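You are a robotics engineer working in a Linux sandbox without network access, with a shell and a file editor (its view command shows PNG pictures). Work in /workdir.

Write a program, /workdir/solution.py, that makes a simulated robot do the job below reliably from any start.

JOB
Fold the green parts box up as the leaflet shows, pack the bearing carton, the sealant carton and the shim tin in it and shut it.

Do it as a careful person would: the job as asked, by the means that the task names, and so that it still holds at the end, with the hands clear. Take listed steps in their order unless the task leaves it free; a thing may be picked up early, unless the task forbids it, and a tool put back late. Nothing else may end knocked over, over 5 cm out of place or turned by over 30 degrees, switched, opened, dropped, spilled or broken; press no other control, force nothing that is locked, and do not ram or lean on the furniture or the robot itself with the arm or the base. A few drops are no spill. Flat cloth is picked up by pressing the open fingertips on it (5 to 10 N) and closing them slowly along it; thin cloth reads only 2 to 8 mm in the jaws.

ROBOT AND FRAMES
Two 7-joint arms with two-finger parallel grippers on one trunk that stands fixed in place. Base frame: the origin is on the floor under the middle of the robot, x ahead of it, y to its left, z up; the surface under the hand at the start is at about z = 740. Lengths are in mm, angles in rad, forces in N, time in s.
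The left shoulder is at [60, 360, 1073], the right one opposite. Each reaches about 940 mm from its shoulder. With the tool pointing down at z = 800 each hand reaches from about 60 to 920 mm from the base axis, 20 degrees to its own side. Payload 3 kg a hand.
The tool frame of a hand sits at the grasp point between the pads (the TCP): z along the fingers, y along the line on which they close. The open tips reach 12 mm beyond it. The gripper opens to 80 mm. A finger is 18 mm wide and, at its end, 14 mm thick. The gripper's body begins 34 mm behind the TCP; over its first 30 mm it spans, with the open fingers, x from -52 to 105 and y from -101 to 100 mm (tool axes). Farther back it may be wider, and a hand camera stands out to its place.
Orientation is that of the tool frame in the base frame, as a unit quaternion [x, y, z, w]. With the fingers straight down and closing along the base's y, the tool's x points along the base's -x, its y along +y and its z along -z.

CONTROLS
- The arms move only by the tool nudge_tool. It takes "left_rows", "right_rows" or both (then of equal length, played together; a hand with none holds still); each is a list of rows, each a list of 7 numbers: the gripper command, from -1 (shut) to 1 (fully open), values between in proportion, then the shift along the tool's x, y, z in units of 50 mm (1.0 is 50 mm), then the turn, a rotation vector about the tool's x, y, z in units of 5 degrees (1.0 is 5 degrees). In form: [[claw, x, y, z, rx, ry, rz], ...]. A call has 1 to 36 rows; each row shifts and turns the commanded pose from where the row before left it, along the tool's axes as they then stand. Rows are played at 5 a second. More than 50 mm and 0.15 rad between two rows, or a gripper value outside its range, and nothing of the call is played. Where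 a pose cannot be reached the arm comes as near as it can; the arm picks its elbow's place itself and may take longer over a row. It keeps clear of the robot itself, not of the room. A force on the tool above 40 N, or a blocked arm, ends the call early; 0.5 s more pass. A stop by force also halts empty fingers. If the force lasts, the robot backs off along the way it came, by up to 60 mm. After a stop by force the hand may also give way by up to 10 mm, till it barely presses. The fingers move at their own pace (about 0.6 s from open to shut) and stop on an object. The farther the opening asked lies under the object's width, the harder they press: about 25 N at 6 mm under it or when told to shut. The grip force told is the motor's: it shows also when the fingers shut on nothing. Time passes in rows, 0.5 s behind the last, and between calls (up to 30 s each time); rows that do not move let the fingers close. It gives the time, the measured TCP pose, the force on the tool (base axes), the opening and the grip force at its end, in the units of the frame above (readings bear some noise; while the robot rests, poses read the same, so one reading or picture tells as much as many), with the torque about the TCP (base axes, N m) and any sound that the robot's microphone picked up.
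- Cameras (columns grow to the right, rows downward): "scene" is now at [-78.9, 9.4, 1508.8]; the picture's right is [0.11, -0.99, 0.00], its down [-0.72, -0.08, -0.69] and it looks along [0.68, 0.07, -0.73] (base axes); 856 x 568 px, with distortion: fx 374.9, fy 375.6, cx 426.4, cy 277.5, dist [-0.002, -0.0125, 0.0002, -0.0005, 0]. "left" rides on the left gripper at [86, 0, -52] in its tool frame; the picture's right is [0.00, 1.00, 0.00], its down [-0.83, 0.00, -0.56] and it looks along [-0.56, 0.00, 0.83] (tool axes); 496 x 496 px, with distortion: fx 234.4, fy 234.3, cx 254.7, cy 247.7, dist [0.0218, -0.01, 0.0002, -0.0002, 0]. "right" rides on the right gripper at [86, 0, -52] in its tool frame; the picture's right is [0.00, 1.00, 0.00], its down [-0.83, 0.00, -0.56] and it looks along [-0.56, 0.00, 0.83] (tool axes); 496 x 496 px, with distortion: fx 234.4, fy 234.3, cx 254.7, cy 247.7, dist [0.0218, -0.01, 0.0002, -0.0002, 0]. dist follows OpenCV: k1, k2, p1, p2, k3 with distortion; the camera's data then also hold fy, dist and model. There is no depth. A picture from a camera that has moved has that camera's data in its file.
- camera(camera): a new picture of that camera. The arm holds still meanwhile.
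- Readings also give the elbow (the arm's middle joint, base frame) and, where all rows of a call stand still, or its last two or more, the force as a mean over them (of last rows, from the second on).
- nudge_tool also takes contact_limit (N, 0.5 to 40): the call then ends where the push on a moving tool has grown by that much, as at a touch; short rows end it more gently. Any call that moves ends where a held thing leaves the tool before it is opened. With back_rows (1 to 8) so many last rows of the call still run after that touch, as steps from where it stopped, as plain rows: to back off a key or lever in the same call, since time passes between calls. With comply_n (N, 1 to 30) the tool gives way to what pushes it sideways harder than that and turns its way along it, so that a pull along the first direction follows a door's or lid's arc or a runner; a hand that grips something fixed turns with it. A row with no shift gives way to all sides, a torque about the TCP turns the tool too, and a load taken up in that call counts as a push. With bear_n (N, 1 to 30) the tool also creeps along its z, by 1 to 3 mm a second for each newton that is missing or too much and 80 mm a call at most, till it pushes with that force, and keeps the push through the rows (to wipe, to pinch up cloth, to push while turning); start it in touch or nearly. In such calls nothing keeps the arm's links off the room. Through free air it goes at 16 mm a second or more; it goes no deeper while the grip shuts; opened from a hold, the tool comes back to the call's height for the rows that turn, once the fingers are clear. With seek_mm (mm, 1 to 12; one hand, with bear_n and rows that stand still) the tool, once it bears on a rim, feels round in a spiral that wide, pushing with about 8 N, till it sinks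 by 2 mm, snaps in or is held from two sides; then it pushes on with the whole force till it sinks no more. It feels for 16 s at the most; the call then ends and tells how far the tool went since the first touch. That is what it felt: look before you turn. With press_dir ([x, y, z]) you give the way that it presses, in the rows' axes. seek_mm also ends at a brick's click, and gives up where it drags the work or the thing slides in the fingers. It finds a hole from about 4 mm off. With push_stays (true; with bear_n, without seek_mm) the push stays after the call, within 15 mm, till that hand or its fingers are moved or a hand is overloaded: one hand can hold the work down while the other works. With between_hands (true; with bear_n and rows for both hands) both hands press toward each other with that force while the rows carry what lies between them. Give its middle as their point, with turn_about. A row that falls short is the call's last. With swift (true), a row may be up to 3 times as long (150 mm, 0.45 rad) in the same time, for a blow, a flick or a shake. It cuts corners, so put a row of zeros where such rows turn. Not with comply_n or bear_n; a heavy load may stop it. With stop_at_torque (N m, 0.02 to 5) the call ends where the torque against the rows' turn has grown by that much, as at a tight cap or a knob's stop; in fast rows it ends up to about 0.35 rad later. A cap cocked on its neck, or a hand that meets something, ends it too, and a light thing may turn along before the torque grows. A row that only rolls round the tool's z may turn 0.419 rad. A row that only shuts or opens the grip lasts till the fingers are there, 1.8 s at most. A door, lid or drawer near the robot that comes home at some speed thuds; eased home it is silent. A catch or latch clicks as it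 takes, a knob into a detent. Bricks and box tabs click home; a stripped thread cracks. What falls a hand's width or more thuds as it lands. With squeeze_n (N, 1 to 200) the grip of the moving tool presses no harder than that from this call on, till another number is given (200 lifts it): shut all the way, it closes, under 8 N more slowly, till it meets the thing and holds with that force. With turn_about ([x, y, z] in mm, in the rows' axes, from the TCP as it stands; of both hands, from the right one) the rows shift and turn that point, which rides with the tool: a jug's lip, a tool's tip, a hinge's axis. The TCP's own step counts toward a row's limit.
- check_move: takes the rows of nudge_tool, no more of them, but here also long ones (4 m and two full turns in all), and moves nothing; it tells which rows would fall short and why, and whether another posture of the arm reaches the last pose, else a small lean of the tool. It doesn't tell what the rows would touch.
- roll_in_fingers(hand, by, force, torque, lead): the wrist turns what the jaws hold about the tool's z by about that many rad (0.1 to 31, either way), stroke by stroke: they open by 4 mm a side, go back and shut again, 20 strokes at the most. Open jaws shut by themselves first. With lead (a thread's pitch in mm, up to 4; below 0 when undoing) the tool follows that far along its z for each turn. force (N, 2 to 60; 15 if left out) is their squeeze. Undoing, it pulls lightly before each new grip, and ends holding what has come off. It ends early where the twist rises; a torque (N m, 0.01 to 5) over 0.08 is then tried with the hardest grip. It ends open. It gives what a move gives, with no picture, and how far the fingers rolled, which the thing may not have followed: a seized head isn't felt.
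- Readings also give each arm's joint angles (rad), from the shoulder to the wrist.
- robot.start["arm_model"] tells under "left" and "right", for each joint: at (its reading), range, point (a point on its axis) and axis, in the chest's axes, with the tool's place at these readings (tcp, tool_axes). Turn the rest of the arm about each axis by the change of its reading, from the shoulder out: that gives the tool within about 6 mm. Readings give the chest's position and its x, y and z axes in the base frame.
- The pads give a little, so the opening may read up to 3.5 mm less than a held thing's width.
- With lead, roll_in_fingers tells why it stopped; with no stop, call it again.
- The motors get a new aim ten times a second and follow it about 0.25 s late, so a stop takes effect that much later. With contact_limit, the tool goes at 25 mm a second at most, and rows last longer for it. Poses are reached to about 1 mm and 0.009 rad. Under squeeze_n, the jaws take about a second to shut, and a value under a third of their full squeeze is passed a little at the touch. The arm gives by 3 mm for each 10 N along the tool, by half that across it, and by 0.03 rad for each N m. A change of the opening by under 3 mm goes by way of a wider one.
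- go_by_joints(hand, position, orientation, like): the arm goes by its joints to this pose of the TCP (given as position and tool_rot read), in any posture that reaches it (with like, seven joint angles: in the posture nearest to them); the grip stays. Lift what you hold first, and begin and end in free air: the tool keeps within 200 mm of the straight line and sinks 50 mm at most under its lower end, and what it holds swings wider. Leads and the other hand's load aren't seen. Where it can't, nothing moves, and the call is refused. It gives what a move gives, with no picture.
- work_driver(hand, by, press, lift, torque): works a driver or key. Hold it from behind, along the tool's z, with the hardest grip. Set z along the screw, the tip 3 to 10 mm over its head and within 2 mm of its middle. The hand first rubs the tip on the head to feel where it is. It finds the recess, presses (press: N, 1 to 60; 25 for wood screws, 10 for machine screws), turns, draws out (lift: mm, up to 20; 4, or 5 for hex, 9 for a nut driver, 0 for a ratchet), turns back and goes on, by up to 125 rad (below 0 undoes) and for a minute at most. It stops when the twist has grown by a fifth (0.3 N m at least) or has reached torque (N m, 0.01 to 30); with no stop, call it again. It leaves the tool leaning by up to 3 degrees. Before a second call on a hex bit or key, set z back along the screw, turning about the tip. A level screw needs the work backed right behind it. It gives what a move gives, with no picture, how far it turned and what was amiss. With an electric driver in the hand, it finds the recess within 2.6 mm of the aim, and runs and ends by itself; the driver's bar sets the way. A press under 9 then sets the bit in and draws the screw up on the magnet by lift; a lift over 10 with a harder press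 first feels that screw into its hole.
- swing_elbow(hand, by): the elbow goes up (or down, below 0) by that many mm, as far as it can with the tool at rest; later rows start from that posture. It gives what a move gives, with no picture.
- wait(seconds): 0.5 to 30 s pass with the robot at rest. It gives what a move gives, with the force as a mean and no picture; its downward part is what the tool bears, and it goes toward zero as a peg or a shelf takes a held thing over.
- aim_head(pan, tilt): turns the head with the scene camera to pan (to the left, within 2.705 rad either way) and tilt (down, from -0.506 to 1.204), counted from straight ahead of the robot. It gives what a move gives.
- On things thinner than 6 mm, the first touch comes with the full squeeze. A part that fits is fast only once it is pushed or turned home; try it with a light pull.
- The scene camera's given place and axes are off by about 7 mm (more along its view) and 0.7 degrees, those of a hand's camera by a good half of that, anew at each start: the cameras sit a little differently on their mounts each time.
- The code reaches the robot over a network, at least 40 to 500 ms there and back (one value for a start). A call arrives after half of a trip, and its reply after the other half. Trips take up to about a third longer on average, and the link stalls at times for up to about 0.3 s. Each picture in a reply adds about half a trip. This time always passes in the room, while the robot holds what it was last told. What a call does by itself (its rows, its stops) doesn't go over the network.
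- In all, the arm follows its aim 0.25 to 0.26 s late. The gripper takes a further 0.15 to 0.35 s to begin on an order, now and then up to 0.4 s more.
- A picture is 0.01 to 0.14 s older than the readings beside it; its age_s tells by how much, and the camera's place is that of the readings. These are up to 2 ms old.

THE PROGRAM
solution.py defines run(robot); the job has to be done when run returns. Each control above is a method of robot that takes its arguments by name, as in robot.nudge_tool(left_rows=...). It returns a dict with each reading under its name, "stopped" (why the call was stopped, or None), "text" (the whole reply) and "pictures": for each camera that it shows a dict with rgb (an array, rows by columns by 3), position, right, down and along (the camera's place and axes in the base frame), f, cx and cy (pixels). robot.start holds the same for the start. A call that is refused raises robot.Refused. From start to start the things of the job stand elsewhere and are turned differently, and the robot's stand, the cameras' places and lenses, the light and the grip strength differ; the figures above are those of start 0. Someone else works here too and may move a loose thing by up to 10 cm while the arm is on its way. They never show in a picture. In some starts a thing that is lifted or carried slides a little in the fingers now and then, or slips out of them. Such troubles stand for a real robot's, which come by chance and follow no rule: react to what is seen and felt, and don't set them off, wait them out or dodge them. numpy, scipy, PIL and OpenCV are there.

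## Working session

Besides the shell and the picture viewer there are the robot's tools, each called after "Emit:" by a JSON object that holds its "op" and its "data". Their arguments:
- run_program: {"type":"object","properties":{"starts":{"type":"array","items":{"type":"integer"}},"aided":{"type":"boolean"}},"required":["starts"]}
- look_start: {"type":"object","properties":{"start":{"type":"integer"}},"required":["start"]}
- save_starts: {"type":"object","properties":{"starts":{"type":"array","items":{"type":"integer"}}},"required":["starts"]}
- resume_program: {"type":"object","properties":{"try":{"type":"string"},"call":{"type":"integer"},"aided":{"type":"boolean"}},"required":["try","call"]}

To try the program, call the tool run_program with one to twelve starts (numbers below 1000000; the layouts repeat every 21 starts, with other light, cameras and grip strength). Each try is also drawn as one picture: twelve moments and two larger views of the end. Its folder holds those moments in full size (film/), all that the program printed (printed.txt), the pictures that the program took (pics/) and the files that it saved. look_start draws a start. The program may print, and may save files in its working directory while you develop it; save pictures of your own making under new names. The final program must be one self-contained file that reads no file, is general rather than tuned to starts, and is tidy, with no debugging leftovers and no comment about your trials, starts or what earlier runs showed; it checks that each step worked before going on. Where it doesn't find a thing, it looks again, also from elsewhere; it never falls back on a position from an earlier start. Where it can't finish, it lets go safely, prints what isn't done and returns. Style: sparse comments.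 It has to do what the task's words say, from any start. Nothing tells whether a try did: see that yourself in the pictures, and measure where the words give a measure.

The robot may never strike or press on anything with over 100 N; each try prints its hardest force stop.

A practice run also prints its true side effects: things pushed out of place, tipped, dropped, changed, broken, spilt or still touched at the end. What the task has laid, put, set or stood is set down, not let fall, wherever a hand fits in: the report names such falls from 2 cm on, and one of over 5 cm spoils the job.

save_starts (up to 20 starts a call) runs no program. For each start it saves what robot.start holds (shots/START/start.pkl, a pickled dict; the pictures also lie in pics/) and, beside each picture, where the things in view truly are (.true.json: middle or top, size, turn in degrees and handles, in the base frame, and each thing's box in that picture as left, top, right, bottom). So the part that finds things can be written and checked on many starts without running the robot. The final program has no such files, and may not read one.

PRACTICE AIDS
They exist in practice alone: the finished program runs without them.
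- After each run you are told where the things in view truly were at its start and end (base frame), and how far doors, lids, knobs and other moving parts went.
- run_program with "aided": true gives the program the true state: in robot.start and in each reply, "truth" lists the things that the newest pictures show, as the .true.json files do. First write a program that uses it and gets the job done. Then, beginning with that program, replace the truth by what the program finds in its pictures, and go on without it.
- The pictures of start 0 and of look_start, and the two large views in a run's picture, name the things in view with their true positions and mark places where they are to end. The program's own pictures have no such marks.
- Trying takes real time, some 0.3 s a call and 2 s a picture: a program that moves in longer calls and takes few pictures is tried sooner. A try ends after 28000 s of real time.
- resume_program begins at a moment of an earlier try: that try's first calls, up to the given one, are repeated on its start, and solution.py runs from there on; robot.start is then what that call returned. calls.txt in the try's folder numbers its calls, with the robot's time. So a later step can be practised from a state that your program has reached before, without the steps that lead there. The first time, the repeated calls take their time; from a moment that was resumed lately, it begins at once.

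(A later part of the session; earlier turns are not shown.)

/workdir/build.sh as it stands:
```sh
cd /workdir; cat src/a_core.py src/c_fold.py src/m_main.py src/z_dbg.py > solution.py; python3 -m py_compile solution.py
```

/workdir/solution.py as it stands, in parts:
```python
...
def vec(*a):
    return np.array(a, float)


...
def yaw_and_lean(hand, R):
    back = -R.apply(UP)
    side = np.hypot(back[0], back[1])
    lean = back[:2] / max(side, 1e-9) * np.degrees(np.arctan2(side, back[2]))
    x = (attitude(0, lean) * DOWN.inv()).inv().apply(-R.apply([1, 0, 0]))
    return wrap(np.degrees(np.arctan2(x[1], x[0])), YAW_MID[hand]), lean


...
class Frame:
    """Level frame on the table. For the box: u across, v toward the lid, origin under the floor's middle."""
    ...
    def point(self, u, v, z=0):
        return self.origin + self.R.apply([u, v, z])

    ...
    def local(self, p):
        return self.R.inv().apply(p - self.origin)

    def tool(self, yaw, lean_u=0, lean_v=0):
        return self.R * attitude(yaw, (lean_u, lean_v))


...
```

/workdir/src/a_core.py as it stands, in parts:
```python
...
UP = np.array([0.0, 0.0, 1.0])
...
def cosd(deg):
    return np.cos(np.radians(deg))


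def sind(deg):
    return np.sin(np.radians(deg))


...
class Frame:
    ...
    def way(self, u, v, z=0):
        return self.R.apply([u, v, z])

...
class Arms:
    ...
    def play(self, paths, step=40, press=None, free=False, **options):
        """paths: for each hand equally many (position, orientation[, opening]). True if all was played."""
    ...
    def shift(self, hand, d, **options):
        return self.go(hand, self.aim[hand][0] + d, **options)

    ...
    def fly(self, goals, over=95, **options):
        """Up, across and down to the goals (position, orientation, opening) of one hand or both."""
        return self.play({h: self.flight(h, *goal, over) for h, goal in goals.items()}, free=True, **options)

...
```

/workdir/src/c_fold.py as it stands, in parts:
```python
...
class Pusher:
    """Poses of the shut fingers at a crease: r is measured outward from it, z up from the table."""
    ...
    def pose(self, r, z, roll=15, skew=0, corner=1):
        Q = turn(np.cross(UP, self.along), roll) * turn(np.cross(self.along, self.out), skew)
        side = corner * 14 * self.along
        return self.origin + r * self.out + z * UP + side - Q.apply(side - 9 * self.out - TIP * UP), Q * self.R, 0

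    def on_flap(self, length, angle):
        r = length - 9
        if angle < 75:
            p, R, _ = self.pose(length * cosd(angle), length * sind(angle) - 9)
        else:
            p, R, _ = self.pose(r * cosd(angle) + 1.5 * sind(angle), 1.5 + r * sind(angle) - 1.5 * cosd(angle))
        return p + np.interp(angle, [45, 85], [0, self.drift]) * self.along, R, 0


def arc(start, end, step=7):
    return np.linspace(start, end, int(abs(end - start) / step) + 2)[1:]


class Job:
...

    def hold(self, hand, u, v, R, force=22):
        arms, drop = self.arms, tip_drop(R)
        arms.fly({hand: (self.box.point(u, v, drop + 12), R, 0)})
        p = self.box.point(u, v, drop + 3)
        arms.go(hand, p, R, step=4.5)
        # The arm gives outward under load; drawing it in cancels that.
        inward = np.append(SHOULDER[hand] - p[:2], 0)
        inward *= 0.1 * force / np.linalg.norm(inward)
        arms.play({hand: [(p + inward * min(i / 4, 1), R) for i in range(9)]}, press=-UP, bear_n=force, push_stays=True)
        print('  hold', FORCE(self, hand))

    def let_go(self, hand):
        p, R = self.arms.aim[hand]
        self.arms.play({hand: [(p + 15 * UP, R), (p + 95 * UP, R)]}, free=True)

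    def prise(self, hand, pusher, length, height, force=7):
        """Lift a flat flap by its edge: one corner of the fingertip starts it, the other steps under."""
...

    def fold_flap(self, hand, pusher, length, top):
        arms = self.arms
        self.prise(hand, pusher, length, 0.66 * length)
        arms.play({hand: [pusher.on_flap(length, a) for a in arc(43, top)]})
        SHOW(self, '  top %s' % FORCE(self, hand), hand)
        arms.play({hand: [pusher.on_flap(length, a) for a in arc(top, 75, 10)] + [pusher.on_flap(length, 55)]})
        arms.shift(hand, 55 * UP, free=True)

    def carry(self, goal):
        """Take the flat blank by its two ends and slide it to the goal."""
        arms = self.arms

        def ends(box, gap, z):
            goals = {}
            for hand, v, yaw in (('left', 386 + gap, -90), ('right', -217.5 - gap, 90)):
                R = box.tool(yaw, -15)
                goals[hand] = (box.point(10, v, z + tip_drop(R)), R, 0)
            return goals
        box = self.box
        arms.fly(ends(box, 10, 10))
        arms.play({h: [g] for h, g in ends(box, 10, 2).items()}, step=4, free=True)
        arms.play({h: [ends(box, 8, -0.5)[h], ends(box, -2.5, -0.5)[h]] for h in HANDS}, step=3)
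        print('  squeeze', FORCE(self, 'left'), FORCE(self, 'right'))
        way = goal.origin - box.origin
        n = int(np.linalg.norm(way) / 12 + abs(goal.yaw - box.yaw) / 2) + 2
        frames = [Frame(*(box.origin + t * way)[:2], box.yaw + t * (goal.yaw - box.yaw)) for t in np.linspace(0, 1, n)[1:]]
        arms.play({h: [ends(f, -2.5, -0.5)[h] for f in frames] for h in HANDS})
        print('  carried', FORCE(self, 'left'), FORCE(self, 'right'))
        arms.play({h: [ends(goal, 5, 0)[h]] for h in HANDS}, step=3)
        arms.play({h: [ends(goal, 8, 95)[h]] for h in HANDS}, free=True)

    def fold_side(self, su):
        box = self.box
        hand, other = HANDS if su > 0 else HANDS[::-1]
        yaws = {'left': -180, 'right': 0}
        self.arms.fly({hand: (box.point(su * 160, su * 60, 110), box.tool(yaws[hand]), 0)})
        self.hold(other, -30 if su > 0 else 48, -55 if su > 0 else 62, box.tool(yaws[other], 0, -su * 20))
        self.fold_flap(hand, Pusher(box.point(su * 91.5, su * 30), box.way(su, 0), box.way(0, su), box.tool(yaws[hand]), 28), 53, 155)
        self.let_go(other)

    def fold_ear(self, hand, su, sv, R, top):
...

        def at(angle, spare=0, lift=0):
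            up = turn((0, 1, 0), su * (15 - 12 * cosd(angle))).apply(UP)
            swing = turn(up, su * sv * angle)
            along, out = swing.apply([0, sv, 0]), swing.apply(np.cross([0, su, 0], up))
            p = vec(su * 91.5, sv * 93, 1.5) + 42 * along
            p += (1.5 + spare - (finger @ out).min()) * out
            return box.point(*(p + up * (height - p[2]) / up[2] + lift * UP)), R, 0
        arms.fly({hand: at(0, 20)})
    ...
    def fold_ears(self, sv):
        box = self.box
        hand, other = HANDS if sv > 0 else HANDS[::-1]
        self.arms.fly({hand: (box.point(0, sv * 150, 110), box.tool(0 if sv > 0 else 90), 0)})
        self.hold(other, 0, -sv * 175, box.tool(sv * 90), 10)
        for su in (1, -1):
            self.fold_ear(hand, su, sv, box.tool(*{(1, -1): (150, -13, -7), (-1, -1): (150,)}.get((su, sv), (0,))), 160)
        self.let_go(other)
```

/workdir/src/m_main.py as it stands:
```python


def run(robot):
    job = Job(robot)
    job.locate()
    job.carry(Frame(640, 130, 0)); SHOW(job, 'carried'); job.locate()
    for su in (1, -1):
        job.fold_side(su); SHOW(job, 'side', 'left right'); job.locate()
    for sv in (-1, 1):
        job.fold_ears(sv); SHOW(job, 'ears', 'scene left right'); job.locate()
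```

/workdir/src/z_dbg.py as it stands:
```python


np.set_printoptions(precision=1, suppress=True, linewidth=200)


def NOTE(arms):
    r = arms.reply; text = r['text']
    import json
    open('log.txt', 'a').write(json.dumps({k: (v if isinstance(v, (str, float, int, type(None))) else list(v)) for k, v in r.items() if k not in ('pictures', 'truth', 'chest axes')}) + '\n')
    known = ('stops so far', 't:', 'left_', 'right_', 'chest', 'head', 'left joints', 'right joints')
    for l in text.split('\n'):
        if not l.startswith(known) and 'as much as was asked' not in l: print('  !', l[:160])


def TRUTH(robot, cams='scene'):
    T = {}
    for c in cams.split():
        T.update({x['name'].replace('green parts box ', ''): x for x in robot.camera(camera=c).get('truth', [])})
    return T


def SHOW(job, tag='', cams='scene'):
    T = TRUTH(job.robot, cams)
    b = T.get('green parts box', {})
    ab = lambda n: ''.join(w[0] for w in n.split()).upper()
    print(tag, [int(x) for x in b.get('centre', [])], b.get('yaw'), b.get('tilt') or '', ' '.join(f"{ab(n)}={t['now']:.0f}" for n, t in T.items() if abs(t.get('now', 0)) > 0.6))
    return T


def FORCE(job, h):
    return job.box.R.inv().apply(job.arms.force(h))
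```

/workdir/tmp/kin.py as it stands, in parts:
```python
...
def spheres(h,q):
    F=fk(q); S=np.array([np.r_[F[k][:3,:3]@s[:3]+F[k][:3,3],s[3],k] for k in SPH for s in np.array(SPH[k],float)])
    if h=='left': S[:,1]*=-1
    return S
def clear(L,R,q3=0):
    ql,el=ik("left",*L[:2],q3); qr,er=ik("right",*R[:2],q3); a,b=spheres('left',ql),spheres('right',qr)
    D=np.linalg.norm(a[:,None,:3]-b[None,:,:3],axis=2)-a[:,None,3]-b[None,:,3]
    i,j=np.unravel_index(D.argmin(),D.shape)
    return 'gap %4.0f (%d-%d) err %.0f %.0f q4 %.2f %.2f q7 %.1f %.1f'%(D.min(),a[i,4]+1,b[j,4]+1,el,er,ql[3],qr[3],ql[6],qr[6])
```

```bash
cd /workdir; cat > tmp/a.py <<'E'
import sys,json; sys.path.insert(0,'tmp')
from kin import *
exec(open('solution.py').read())
def std(q): q=np.array(q,float); return np.array([q[0],q[1],q[2],-q[3],q[4],np.pi-q[5],q[6]+np.pi/4])
for i,l in enumerate(open('runs/018_start10/log.txt')):
    r=json.loads(l)
    if 8<i<32:
        a,b=spheres('left',std(r['left_joint angles'])),spheres('right',std(r['right_joint angles']))
        D=np.linalg.norm(a[:,None,:3]-b[None,:,:3],axis=2)-a[:,None,3]-b[None,:,3]
        print(i,r['t'],'q3',r['left_joint angles'][2],r['right_joint angles'][2],'gap %.0f'%D.min(),r['left_force'],r['right_force'])
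B=Frame(640,130,0)
def C(l,r,q3=0.2): return clear((B.point(*l[:3]),B.tool(*l[3:])),(B.point(*r[:3]),B.tool(*r[3:])),q3)[:15]
for lu in(0,-15,-30):
    print('near pusher lean',lu,[C((40,45,20,-180,0,20),(-u,-35,z,0,lu,-15)) for u,z in((125,50),(100,60),(75,50),(62,38))])
    print('near holder lean',lu,[C((u,35,z,-180,0,15),(-40,-45,20,0,lu,-18)) for u,z in((125,50),(100,60),(75,50),(62,38))])
for lu in(15,):
    print('far holder lean',lu,[C((40,45,20,-180,lu,20),(-u,-35,z,0,0,-15)) for u,z in((125,50),(100,60),(75,50),(62,38))])
E
python3 tmp/a.py
```

```text
9 26.2 q3 0.283 0.291 gap 82 [-0.2, 0.4, 0.3] [-4.0, -0.1, 22.8]
10 28.5 q3 0.276 0.291 gap 32 [-0.2, -0.2, 0.6] [-4.3, 0.7, 22.9]
11 29.9 q3 0.274 0.291 gap 33 [-0.8, -0.2, 0.5] [-3.8, -0.5, 22.2]
12 31.4 q3 0.274 0.291 gap 30 [2.1, -0.3, -0.4] [-3.1, 0.7, 22.3]
13 38.6 q3 0.428 0.291 gap 72 [4.6, 1.1, -2.8] [-4.5, 1.9, 21.7]
14 42.8 q3 0.483 0.297 gap 47 [0.8, -1.5, 11.0] [-4.1, 1.7, 22.5]
15 47.0 q3 0.466 0.297 gap 77 [0.2, -1.2, -0.5] [-5.4, 2.2, 21.6]
16 48.5 q3 0.497 0.297 gap 96 [-0.7, 0.2, 0.1] [-4.9, 1.8, 21.7]
17 50.0 q3 0.497 0.312 gap 60 [0.3, 0.9, 0.2] [0.4, 0.3, -0.6]
18 54.1 q3 0.497 0.113 gap 97 [0.1, -0.7, 0.1] [0.2, 0.2, 0.4]
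19 56.1 q3 0.555 0.113 gap 49 [0.5, -0.1, 0.5] [0.6, 0.5, -0.3]
20 57.6 q3 0.543 0.115 gap 45 [0.0, 0.3, 2.1] [-0.8, 0.4, 0.6]
21 60.3 q3 0.538 0.115 gap 43 [-1.9, -1.7, 22.7] [0.6, -0.5, -0.3]
22 62.5 q3 0.538 0.082 gap 45 [-3.3, -0.5, 21.7] [0.2, -1.0, 0.5]
23 64.0 q3 0.538 0.08 gap 44 [-3.8, -2.3, 23.4] [0.2, 0.1, -0.5]
24 65.6 q3 0.538 0.079 gap 41 [-3.0, -1.3, 21.4] [-0.1, 0.4, -0.7]
25 72.9 q3 0.536 0.351 gap 57 [2.6, -0.7, 21.5] [-4.4, -2.1, -3.0]
26 77.2 q3 0.538 0.325 gap 38 [4.1, -1.4, 21.4] [-0.2, 0.1, 0.6]
27 80.6 q3 0.538 0.34 gap 42 [3.9, -1.8, 22.1] [0.5, -0.6, 0.4]
28 81.9 q3 0.538 0.372 gap 20 [3.4, -1.6, 21.5] [0.5, 0.4, 0.1]
29 83.5 q3 0.637 0.374 gap 60 [0.2, 1.3, -0.2] [-0.3, -0.1, -0.4]
30 88.6 q3 0.637 0.469 gap 78 [0.4, 0.0, -0.2] [0.2, -1.5, 0.0]
31 92.7 q3 0.075 0.469 gap 166 [-0.8, -0.6, 0.7] [-0.1, 0.0, -0.1]
near pusher lean 0 ['gap   39 (5-6) ', 'gap   22 (5-8) ', 'gap   15 (5-6) ', 'gap   13 (5-6) ']
near holder lean 0 ['gap   49 (5-6) ', 'gap   42 (5-6) ', 'gap   32 (5-6) ', 'gap   25 (5-6) ']
near pusher lean -15 ['gap   63 (5-8) ', 'gap   39 (5-8) ', 'gap   31 (5-8) ', 'gap   33 (5-6) ']
near holder lean -15 ['gap   79 (5-6) ', 'gap   68 (5-6) ', 'gap   51 (5-6) ', 'gap   40 (5-6) ']
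near pusher lean -30 ['gap   85 (5-8) ', 'gap   60 (5-8) ', 'gap   50 (5-8) ', 'gap   52 (5-8) ']
near holder lean -30 ['gap   86 (5-5) ', 'gap   66 (5-5) ', 'gap   40 (5-5) ', 'gap   25 (5-5) ']
far holder lean 15 ['gap   82 (5-6) ', 'gap   64 (5-6) ', 'gap   49 (5-6) ', 'gap   44 (5-6) ']
```

```bash
cd /workdir; python3 - <<'E'
s=open('src/c_fold.py').read()
s=s.replace("length * sind(angle) - 9)","max(length * sind(angle) - np.interp(angle, [20, 70], [13, 9]), 1))")
s=s.replace("def hold(self, hand, u, v, R, force=22):","def hold(self, hand, u, v, R, force=28, draw=0.1):").replace("inward *= 0.1 * force","inward *= draw * force")
s=s.replace('''        self.prise(hand, pusher, length, 0.66 * length)
        arms.play({hand: [pusher.on_flap(length, a) for a in arc(43, top)]})
''','''        self.prise(hand, pusher, length, 0.6 * length, 8)
        arms.play({hand: [pusher.pose(length - 1, 12), pusher.pose(length + 4, 6), pusher.pose(length + 3, 1.5)]}, step=8, free=True)
        SHOW(self, '  rest', hand)
        arms.play({hand: [pusher.on_flap(length, a) for a in arc(8, 50, 4)]})
        SHOW(self, '  50 %s' % FORCE(self, hand), hand)
        arms.play({hand: [pusher.on_flap(length, a) for a in arc(50, top)]})
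''')
a=s.index("        self.hold(other, -30 if"); b=s.index("        self.let_go(other)")
s=s[:a]+'''        if su > 0:
            self.hold(other, -30, -48, box.tool(0, 0, -20))
        else:
            self.hold(other, 30, 42, box.tool(-180, 14, 17), draw=0.16)
        pusher = Pusher(box.point(su * 91.5, su * 25), box.way(su, 0), box.way(0, su), box.tool(yaws[hand]), 20)
        self.fold_flap(hand, pusher, 53, 157)
'''+s[b:]
s+='''
    def raise_front(self):
        box, arms = self.box, self.arms
        arms.fly({'right': (box.point(0, -230, 110), box.tool(90), 0)})
        self.hold('left', 0, 50, box.tool(0), 22)
        pusher = Pusher(box.point(0, -96.5), box.way(0, -1), box.way(-1, 0), box.tool(90))
        self.prise('right', pusher, 112, 45, 5)
        arms.play({'right': [pusher.pose(111, 15), pusher.pose(116, 6), pusher.pose(115, 1.5)]}, step=8, free=True)
        SHOW(self, '  rest', 'right')
        for a0, a1 in ((5, 40), (40, 70), (70, 100)):
            arms.play({'right': [pusher.pose(110 * cosd(a), max(110 * sind(a) - 18, 1)) for a in arc(a0, a1, 4)]})
            SHOW(self, '  %d %s' % (a1, FORCE(self, 'right')), 'right scene')
        arms.play({'right': [pusher.pose(110 * cosd(a), 110 * sind(a) - 18) for a in arc(100, 45, 8)] + [pusher.pose(105, 100)]})
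        self.let_go('left')
'''
open('src/c_fold.py','w').write(s)
s=open('src/m_main.py').read()
s=s.replace("for su in (1, -1)","for su in (-1, 1)").replace("130, 0)","130, -2)")+"    job.raise_front(); SHOW(job, 'front', 'scene left right')\n"
open('src/m_main.py','w').write(s)
E
sh build.sh
```

```text
(no output)
```

Emit:
{"op": "run_program", "data": {"starts": [10], "aided": true}}

```text
start 10: the program ran to its end; ended at 213 s after 107 calls; force stops 0; side effects: none; picture: runs/019_start10/film.png
truly, at the start (base frame, mm): green parts box middle [645.0, 199.0, 741.0], turned -2.0 degrees; bearing carton middle [709.0, -209.0, 749.0], turned -118.0 degrees; green parts box inside top [645.0, 200.0, 743.0], turned -2.0 degrees; sealant carton middle [870.0, -15.0, 750.0], turned 166.0 degrees; shim tin middle [820.0, -253.0, 749.0], turned -165.0 degrees; green parts box left side middle [527.0, 203.0, 741.0], turned to -0.0 degrees (shut 90.0, open 0.0); green parts box left back ear middle [532.0, 325.0, 741.0], turned to 0.0 degrees (shut 90.0, open 0.0); green parts box left front ear middle [523.0, 81.0, 741.0], turned to -0.0 degrees (shut 90.0, open 0.0); green parts box back wall middle [650.0, 322.0, 741.0], turned to -0.0 degrees (shut 90.0, open 0.0); green parts box front wall middle [641.0, 76.0, 741.0], turned to -0.0 degrees (shut 90.0, open 0.0); green parts box left lid wing middle [546.0, 447.0, 741.0], turned to 0.0 degrees (shut 90.0, open 0.0); green parts box wall top middle [640.0, 46.0, 741.0], turned to -0.0 degrees (shut 90.0, open 0.0); green parts box inner wall middle [639.0, 16.0, 741.0], turned to -0.0 degrees (shut 90.0, open 0.0); green parts box lid middle [654.0, 440.0, 741.0], turned to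 0.0 degrees (shut 90.0, open 0.0); green parts box right side middle [763.0, 195.0, 741.0], turned to 0.0 degrees (shut 90.0, open 0.0); green parts box right back ear middle [768.0, 317.0, 741.0], turned to 0.0 degrees (shut 90.0, open 0.0)
truly, at the end (base frame, mm): green parts box middle [631.0, 130.0, 741.0], turned 8.0 degrees; bearing carton middle [709.0, -209.0, 749.0], turned -118.0 degrees; green parts box inside top [631.0, 132.0, 743.0], turned 8.0 degrees; sealant carton middle [870.0, -15.0, 750.0], turned 166.0 degrees; green parts box right back ear middle [694.0, 233.0, 778.0], turned to 88.9 degrees (shut 90.0, open 0.0); green parts box inner wall middle [655.0, -50.0, 747.0], turned to -1.6 degrees (shut 90.0, open 0.0); green parts box back wall middle [615.0, 253.0, 742.0], turned to 0.0 degrees (shut 90.0, open 0.0); green parts box wall top middle [651.0, -21.0, 742.0], turned to 11.7 degrees (shut 90.0, open 0.0); green parts box right side middle [733.0, 144.0, 766.0], turned to 66.1 degrees (shut 90.0, open 0.0); green parts box front wall middle [648.0, 8.0, 741.0], turned to -0.0 degrees (shut 90.0, open 0.0); green parts box left side middle [517.0, 115.0, 753.0], turned to 24.6 degrees (shut 90.0, open 0.0); green parts box left back ear middle [501.0, 237.0, 753.0], turned to 0.0 degrees (shut 90.0, open 0.0); green parts box right front ear middle [719.0, 46.0, 778.0], turned to 87.0 degrees (shut 90.0, open 0.0); green parts box left front ear middle [533.0, -6.0, 753.0], turned to -0.0 degrees (shut 90.0, open 0.0); green parts box lid middle [600.0, 370.0, 742.0], turned to -0.0 degrees (shut 90.0, open 0.0); green parts box left lid wing middle [492.0, 359.0, 742.0], turned to 0.1 degrees (shut 90.0, open 0.0)
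truly, parts that move: green parts box left side turns from 90 (shut) to 0 (open) degrees: -0 at the start, -0 to 36.1 on the way, 24.6 at the end; green parts box left back ear turns from 90 (shut) to 0 (open) degrees: 0 at the start, 0 to 0.1 on the way, 0 at the end; green parts box left front ear turns from 90 (shut) to 0 (open) degrees: -0 at the start, -0 to -0 on the way, -0 at the end; green parts box back wall turns from 90 (shut) to 0 (open) degrees: -0 at the start, -0 to 0.1 on the way, 0 at the end; green parts box front wall turns from 90 (shut) to 0 (open) degrees: -0 at the start, -0 to 14.5 on the way, -0 at the end; green parts box left lid wing turns from 90 (shut) to 0 (open) degrees: 0 at the start, 0 to 0.1 on the way, 0.1 at the end; green parts box wall top turns from 90 (shut) to 0 (open) degrees: -0 at the start, -0.2 to 27.7 on the way, 11.7 at the end; green parts box inner wall turns from 90 (shut) to 0 (open) degrees: -0 at the start, -1.6 to 14.7 on the way, -1.6 at the end
  squeeze [-0.1  5.3  1.9] [-0.1 -4.   0.6]
  carried [1.  6.1 0.1] [-1.6 -4.6  2.8]
carried [640, 130, 742] -2.0  
  hold [-2.5 -1.5 28.2]
  prise [-5.9 -0.8 -2. ] [ 0.6 -0.8 -2.2]
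  rest [642, 129, 741] -1.0  LS=12
  50 [-9.4  0.6  1.3] [642, 129, 741] -1.0  LS=36
  top [-0.1  0.3  0. ] [649, 126, 741] 4.0  LS=25
side [645, 126, 741] 4.0  LS=25
  hold [-4.8 -2.  27.9]
  prise [ 5.2  0.5 -3. ] [-1.1  1.2 -0.3]
  rest [644, 127, 741] 5.0  RS=14 LS=25
  50 [ 4.7 -1.7 -0.4] [643, 128, 741] 6.0  RS=47 LS=25
  top [ 1.6 -1.2 11.4] [642, 129, 741] 7.0  RS=140 RBE=-10 LS=25 RFE=-10
side [640, 128, 741] 7.0  RS=73 LS=25 RBE=-1 RFE=-1
  hold [-2.5 -0.4 10.3]
  ear [-0.6 -0.2  0.9] [637, 130, 741] 6.0  RFE=163 RS=64 RBE=-1 WT=1 IW=1
  ear [-0.  -0.3 -0.9] [637, 130, 741] 6.0  LS=25 RBE=-1 WT=1
ears [637, 130, 742] 6.0  WT=1 RBE=-1 RFE=87
  hold [-0.9 -2.4 10.2]
  ear [ 0.7 -0.2 -0.8] [631, 130, 741] 7.0  RBE=168 RS=66 RFE=87 LS=25
  ear [-0.8  0.3 -0.4] [631, 130, 742] 7.0  LS=25 RFE=87 RBE=89 RS=66
ears [631, 130, 742] 7.0  RFE=87 LS=25 RS=66 RBE=89
  hold [-3.5  1.8 23.9]
  prise [-0.4 -4.   0. ] [ 0.   2.1 -1.3]
  rest [631, 130, 741] 7.0  IW=1 WT=1 RBE=89 RS=66 LS=25 RFE=87
  40 [-3.  -6.9  2.5] [632, 130, 741] 8.0  IW=15 WT=28 RBE=89 FW=10 RS=66 LS=25 RFE=87
  70 [ 0.4  0.1 -0.4] [632, 130, 741] 8.0  RBE=89 WT=12 IW=-2 RFE=87 RS=66 LS=25
  100 [-0.3 -0.4  0.3] [632, 130, 741] 8.0  RBE=89 RFE=87 RS=66 WT=12 LS=25 IW=-2
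front [631, 130, 741] 8.0  RBE=89 IW=-2 WT=12 RS=66 LS=25 RFE=87
```

```bash
cd /workdir; cat > tmp/a.py <<'E'
import sys,json; sys.path.insert(0,'tmp')
exec(open('solution.py').read())
B=Frame(642,129,-1)
for i,l in enumerate(open('runs/019_start10/log.txt')):
    r=json.loads(l)
    if 9<i<19:
        p,R=vec(*r['right_position']),Rot.from_quat(r['right_tool_rot'])
        print(i,r['t'],[B.local(p+R.apply([-9,y,12.5])) for y in(-14,14)],yaw_and_lean('right',R),r['right_force'],r['right_ft_torque'],r['left_force'],r['right_grip_width'])
E
python3 tmp/a.py; ls runs/019_start10/pics | head -20 | tr '\n' ' '
```

```text
10 28.4 [array([-158. ,  -35.2,    7.8]), array([-155. ,   -7.4,    7.8])] (np.float64(-7.109777338762726), array([0. , 0.1])) [-0.5, 0.4, 0.0] [-0.01, 0.03, -0.03] [-2.1, -1.8, 27.1] 0.2
11 29.8 [array([-155.6,  -35.8,    1.8]), array([-152.6,   -8. ,    1.8])] (np.float64(-7.109777338762726), array([-0., -0.])) [0.0, 0.1, 0.9] [0.01, -0.04, -0.02] [-1.8, -1.5, 27.5] 0.2
12 31.3 [array([-149.3,  -35.5,   -0.3]), array([-146.3,   -7.7,   -0.3])] (np.float64(-7.109777338762726), array([-0., -0.])) [-0.1, -0.3, -0.1] [-0.03, -0.02, 0.0] [-2.1, -1.7, 27.8] 0.2
13 38.5 [array([-136.1,  -36.5,   22.4]), array([-138.1,   -9.5,   29.6])] (np.float64(3.0057489542246003), array([ -0.2, -15. ])) [-5.9, -0.6, -2.0] [0.01, 0.07, -0.04] [-1.6, -2.2, 27.7] 0.2
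14 40.2 [array([-147.6,  -34.9,    3.3]), array([-147.1,   -7.9,   10.5])] (np.float64(-2.196743597860703), array([ -0.5, -14.9])) [-0.2, 0.5, 0.5] [0.0, 0.0, 0.0] [-1.7, -2.0, 29.2] 0.2
15 43.7 [array([-133.6,  -36.6,   28.8]), array([-133.3,   -9.5,   36.1])] (np.float64(-1.5031330229643203), array([  0. , -14.9])) [-9.4, 0.9, 1.3] [-0.04, 0.09, -0.04] [-1.8, -2.2, 27.2] 0.2
16 48.2 [array([-54.9, -57.7,  19.4]), array([-54.6, -30.7,  26.6])] (np.float64(-1.7343512974211421), array([ -0.5, -14.9])) [-0.1, 0.3, 0.0] [0.03, 0.01, 0.0] [2.1, -2.8, 27.4] 0.2
17 51.7 [array([-124.6,  -42.2,   33.1]), array([-124.3,  -15.1,   40.3])] (np.float64(-1.7343512974211421), array([ -0.5, -14.9])) [0.2, 0.6, -0.8] [0.01, 0.0, -0.01] [2.7, -3.7, 27.2] 0.2
18 53.7 [array([-125.2,  -42.2,   88.7]), array([-124.9,  -15.2,   96. ])] (np.float64(-1.7343512974211563), array([ -0.5, -15.1])) [0.5, 0.0, 0.1] [-0.03, 0.0, 0.01] [2.5, -3.3, 27.4] 0.2
000_left.json 000_left.png 000_right.json 000_right.png 000_scene.json 000_scene.png 001_scene.json 001_scene.png 010_scene.json 010_scene.png 011_scene.json 011_scene.png 024_right.json 024_right.png 027_right.json 027_right.png 029_right.json 029_right.png 034_left.json 034_left.png 
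```

```bash
cd /workdir; python3 - <<'E'
s=open('src/c_fold.py').read()
a=s.index("    def on_flap("); b=s.index("def arc(")
s=s[:a]+'''    def on_flap(self, length, angle):
        r = length - 10
        if angle < 75:
            p, R, _ = self.pose(length * cosd(angle) - 2, length * sind(angle) - 12)
        else:
            p, R, _ = self.pose(r * cosd(angle), 1.5 + r * sind(angle) - 1.5 * cosd(angle))
        return p + np.interp(angle, [55, 90], [0, self.drift]) * self.along, R, 0


'''+s[b:]
a=s.index("    def fold_flap("); b=s.index("    def carry(")
s=s[:a]+'''    def heave(self, hand, pusher, length, start, end, force, under=1.5):
        """Take a flap that stands a little off the table further up, with the finger well under its edge."""
        arms = self.arms
        arms.play({hand: [pusher.pose(length - 1, 12), pusher.pose(length + 4, under + 4), pusher.pose(length + 2, under)]}, step=8, free=True)
        SHOW(self, '  rest', hand)
        path = [pusher.pose(length * cosd(a), under + length * (sind(a) - sind(start))) for a in np.linspace(start, end, 20)]
        arms.play({hand: path[:1]}, step=2)
        arms.play({hand: path[:1] * 6 + path[1:]}, press=-pusher.out, bear_n=force)
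        SHOW(self, '  heave %s %s' % (FORCE(self, hand), self.box.R.inv().apply(arms.pose(hand)[0] - path[-1][0])), hand)

    def fold_flap(self, hand, pusher, length, top):
        arms = self.arms
        self.prise(hand, pusher, length, 0.66 * length, 8)
        self.heave(hand, pusher, length, 14, 55, 6.5)
        arms.play({hand: [pusher.on_flap(length, a) for a in arc(56, top)]})
        SHOW(self, '  top %s' % FORCE(self, hand), hand)
        arms.play({hand: [pusher.on_flap(length, a) for a in arc(top, 75, 10)] + [pusher.on_flap(length, 50)]})
        arms.shift(hand, 55 * UP, free=True)

'''+s[b:]
a=s.index("        self.prise('right', pusher, 112"); b=s.index("        self.let_go('left')")
s=s[:a]+'''        self.prise('right', pusher, 111, 72, 4)
        self.heave('right', pusher, 111, 13, 55, 3.5, 6)
        arms.play({'right': [pusher.pose(110 * cosd(a) - 1.5, 110 * sind(a) - 20) for a in arc(56, 102, 5)]})
        SHOW(self, '  top %s' % FORCE(self, 'right'), 'right scene')
        arms.play({'right': [pusher.pose(110 * cosd(a), 110 * sind(a) - 20) for a in arc(100, 45, 8)] + [pusher.pose(105, 100)]})
'''+s[b:]
s=s.replace("def at(angle, spare=0, lift=0):\n","def at(angle, spare=0, lift=0):\n            lift -= np.interp(angle, [110, 140], [0, 11])\n").replace("return box.point(*(p + up * (height - p[2]) / up[2] + lift * UP)), R, 0","return box.point(*(p + up * (height + min(lift, 0) - p[2]) / up[2] + max(lift, 0) * UP)), R, 0")
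s=s.replace("15 - 12 * cosd(angle)","15 - 9 * cosd(angle)")
open('src/c_fold.py','w').write(s)
E
sh build.sh
```

```text
(no output)
```

Emit:
{"op": "run_program", "data": {"starts": [10], "aided": true}}

```text
start 10: the program ran to its end; ended at 223 s after 106 calls; force stops 1, the hardest at 40 N; side effects: none; picture: runs/020_start10/film.png
truly, at the start (base frame, mm): green parts box middle [645.0, 199.0, 741.0], turned -2.0 degrees; bearing carton middle [709.0, -209.0, 749.0], turned -118.0 degrees; green parts box inside top [645.0, 200.0, 743.0], turned -2.0 degrees; sealant carton middle [870.0, -15.0, 750.0], turned 166.0 degrees; shim tin middle [820.0, -253.0, 749.0], turned -165.0 degrees; green parts box left side middle [527.0, 203.0, 741.0], turned to -0.0 degrees (shut 90.0, open 0.0); green parts box left back ear middle [532.0, 325.0, 741.0], turned to 0.0 degrees (shut 90.0, open 0.0); green parts box left front ear middle [523.0, 81.0, 741.0], turned to -0.0 degrees (shut 90.0, open 0.0); green parts box back wall middle [650.0, 322.0, 741.0], turned to -0.0 degrees (shut 90.0, open 0.0); green parts box front wall middle [641.0, 76.0, 741.0], turned to -0.0 degrees (shut 90.0, open 0.0); green parts box left lid wing middle [546.0, 447.0, 741.0], turned to 0.0 degrees (shut 90.0, open 0.0); green parts box wall top middle [640.0, 46.0, 741.0], turned to -0.0 degrees (shut 90.0, open 0.0); green parts box inner wall middle [639.0, 16.0, 741.0], turned to -0.0 degrees (shut 90.0, open 0.0); green parts box lid middle [654.0, 440.0, 741.0], turned to 0.0 degrees (shut 90.0, open 0.0); green parts box right side middle [763.0, 195.0, 741.0], turned to 0.0 degrees (shut 90.0, open 0.0); green parts box right back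 ear middle [768.0, 317.0, 741.0], turned to 0.0 degrees (shut 90.0, open 0.0)
truly, at the end (base frame, mm): green parts box middle [715.0, 91.0, 741.0], turned -2.0 degrees; bearing carton middle [709.0, -209.0, 749.0], turned -118.0 degrees; green parts box inside top [715.0, 93.0, 743.0], turned -2.0 degrees; sealant carton middle [878.0, -18.0, 750.0], turned 168.0 degrees; shim tin middle [820.0, -253.0, 749.0], turned -165.0 degrees; green parts box inner wall middle [710.0, -61.0, 805.0], turned to 5.6 degrees (shut 90.0, open 0.0); green parts box wall top middle [711.0, -47.0, 779.0], turned to 17.2 degrees (shut 90.0, open 0.0); green parts box right back ear middle [792.0, 183.0, 777.0], turned to 88.3 degrees (shut 90.0, open 0.0); green parts box back wall middle [720.0, 215.0, 742.0], turned to 0.0 degrees (shut 90.0, open 0.0); green parts box front wall middle [711.0, -25.0, 759.0], turned to 40.6 degrees (shut 90.0, open 0.0); green parts box right side middle [817.0, 88.0, 766.0], turned to 68.4 degrees (shut 90.0, open 0.0); green parts box left side middle [603.0, 95.0, 758.0], turned to 39.2 degrees (shut 90.0, open 0.0); green parts box left back ear middle [607.0, 218.0, 757.0], turned to -2.1 degrees (shut 90.0, open 0.0); green parts box right front ear middle [786.0, -6.0, 777.0], turned to 87.1 degrees (shut 90.0, open 0.0); green parts box left front ear middle [619.0, 1.0, 781.0], turned to 88.3 degrees (shut 90.0, open 0.0); green parts box lid middle [724.0, 333.0, 742.0], turned to -0.0 degrees (shut 90.0, open 0.0)
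truly, parts that move: green parts box left side turns from 90 (shut) to 0 (open) degrees: -0 at the start, -0 to 142.5 on the way, 39.2 at the end; green parts box left back ear turns from 90 (shut) to 0 (open) degrees: 0 at the start, -15.8 to 0.1 on the way, -2.1 at the end; green parts box left front ear turns from 90 (shut) to 0 (open) degrees: -0 at the start, -15.8 to 166.2 on the way, 88.3 at the end; green parts box back wall turns from 90 (shut) to 0 (open) degrees: -0 at the start, -0 to 0.1 on the way, 0 at the end; green parts box front wall turns from 90 (shut) to 0 (open) degrees: -0 at the start, -0 to 82 on the way, 40.6 at the end; green parts box left lid wing turns from 90 (shut) to 0 (open) degrees: 0 at the start, 0 to 0.6 on the way, 0.6 at the end; green parts box wall top turns from 90 (shut) to 0 (open) degrees: -0 at the start, -0.2 to 36.6 on the way, 17.2 at the end; green parts box inner wall turns from 90 (shut) to 0 (open) degrees: -0 at the start, -0 to 15.5 on the way, 5.6 at the end
  squeeze [0.4 3.8 1.3] [ 1.2 -4.1  1.4]
  carried [-0.3  6.  -0.3] [-0.9 -3.7  2. ]
carried [640, 130, 741] -2.0  
  hold [-0.6 -2.  29.9]
  prise [-6.2 -0.5 -1.4] [ 0.2 -0.8 -1.7]
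  rest [642, 129, 741] -1.0  LS=16
  heave [-4.2 -1.4 -1.3] [-0.9 -0.4 -0.9] [642, 129, 741] -1.0  LS=52
  top [-3.6 -0.  12.7] [644, 128, 741] 1.0  LS=142 LFE=-16 LBE=-16
side [641, 128, 741] 1.0  LS=75 LFE=-4 LBE=-4
  hold [-5.2 -2.3 28.2]
  prise [ 5.4 -0.7 -2. ] [0.5 0.7 0.1]
  rest [641, 129, 741] 2.0  RS=16 LS=74 LFE=-4 LBE=-4
  heave [ 3.9 -0.9 -2. ] [ 0.4  0.1 -1.4] [641, 129, 741] 2.0  RS=55 LS=74 LFE=-4 LBE=-4
  top [ 0.9 -1.6 14.5] [640, 130, 741] 2.0  RS=142 RBE=-14 LS=74 LFE=-4 RFE=-14 LBE=-4
side [638, 128, 741] 2.0  RS=74 LS=74 LFE=-4 RBE=-3 RFE=-3 LBE=-4
  hold [-1.8  1.1  9.9]
  ear [ 0.2 -1.  -0.1] [634, 133, 741] 1.0  RFE=164 RS=68 RBE=-3 LBE=-4 WT=1 IW=1
  ear [ 1.3 -0.8 -0.7] [644, 142, 741] 4.0  LFE=166 LS=66 LBE=-4 RBE=-3 WT=1 IW=1
ears [644, 142, 742] 4.0  LFE=88 LBE=-4 WT=1 IW=1 RBE=-3 LS=66
  hold [ 0.6 -0.1 10. ]
  ear [-0.  -0.6  0.6] [638, 141, 741] 5.0  RBE=167 RS=70 RFE=87 LFE=88 LS=66 LBE=-4
  ! stopped in row 9 (left hand): the force on the tool passed its limit at 40 N (the readings are from after the stop); the commanded pose is now the measured one
  ear [-0.3  1.2  0.8] [718, 83, 742] 2.0  LBE=-1 LFE=96 LS=14 RFE=87 RS=68
ears [715, 91, 742] -2.0  LFE=86 LBE=-2 RFE=87 LS=39 RS=68
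  hold [-3.8  2.3 22.1]
  prise [-0.7 -1.8 -2. ] [-2.1 -3.4 -0.3]
  rest [716, 91, 741] -2.0  RBE=88 FW=7 RS=68 LS=39 LBE=-2 RFE=87 LFE=86
  heave [-0.6 -1.2 -0.3] [  1.1 -14.5   0.1] [716, 91, 741] -2.0  IW=8 WT=9 RBE=88 FW=37 RS=68 LS=39 RFE=87 LBE=-2 LFE=86
  top [ 2.5 -0.9  3.1] [716, 91, 741] -2.0  IW=16 WT=37 FW=82 RBE=88 RFE=89 LFE=99 RS=68 LS=39 LBE=-2
front [715, 91, 741] -2.0  IW=6 WT=17 RBE=88 FW=41 RS=68 LS=39 LBE=-2 RFE=87 LFE=88
```

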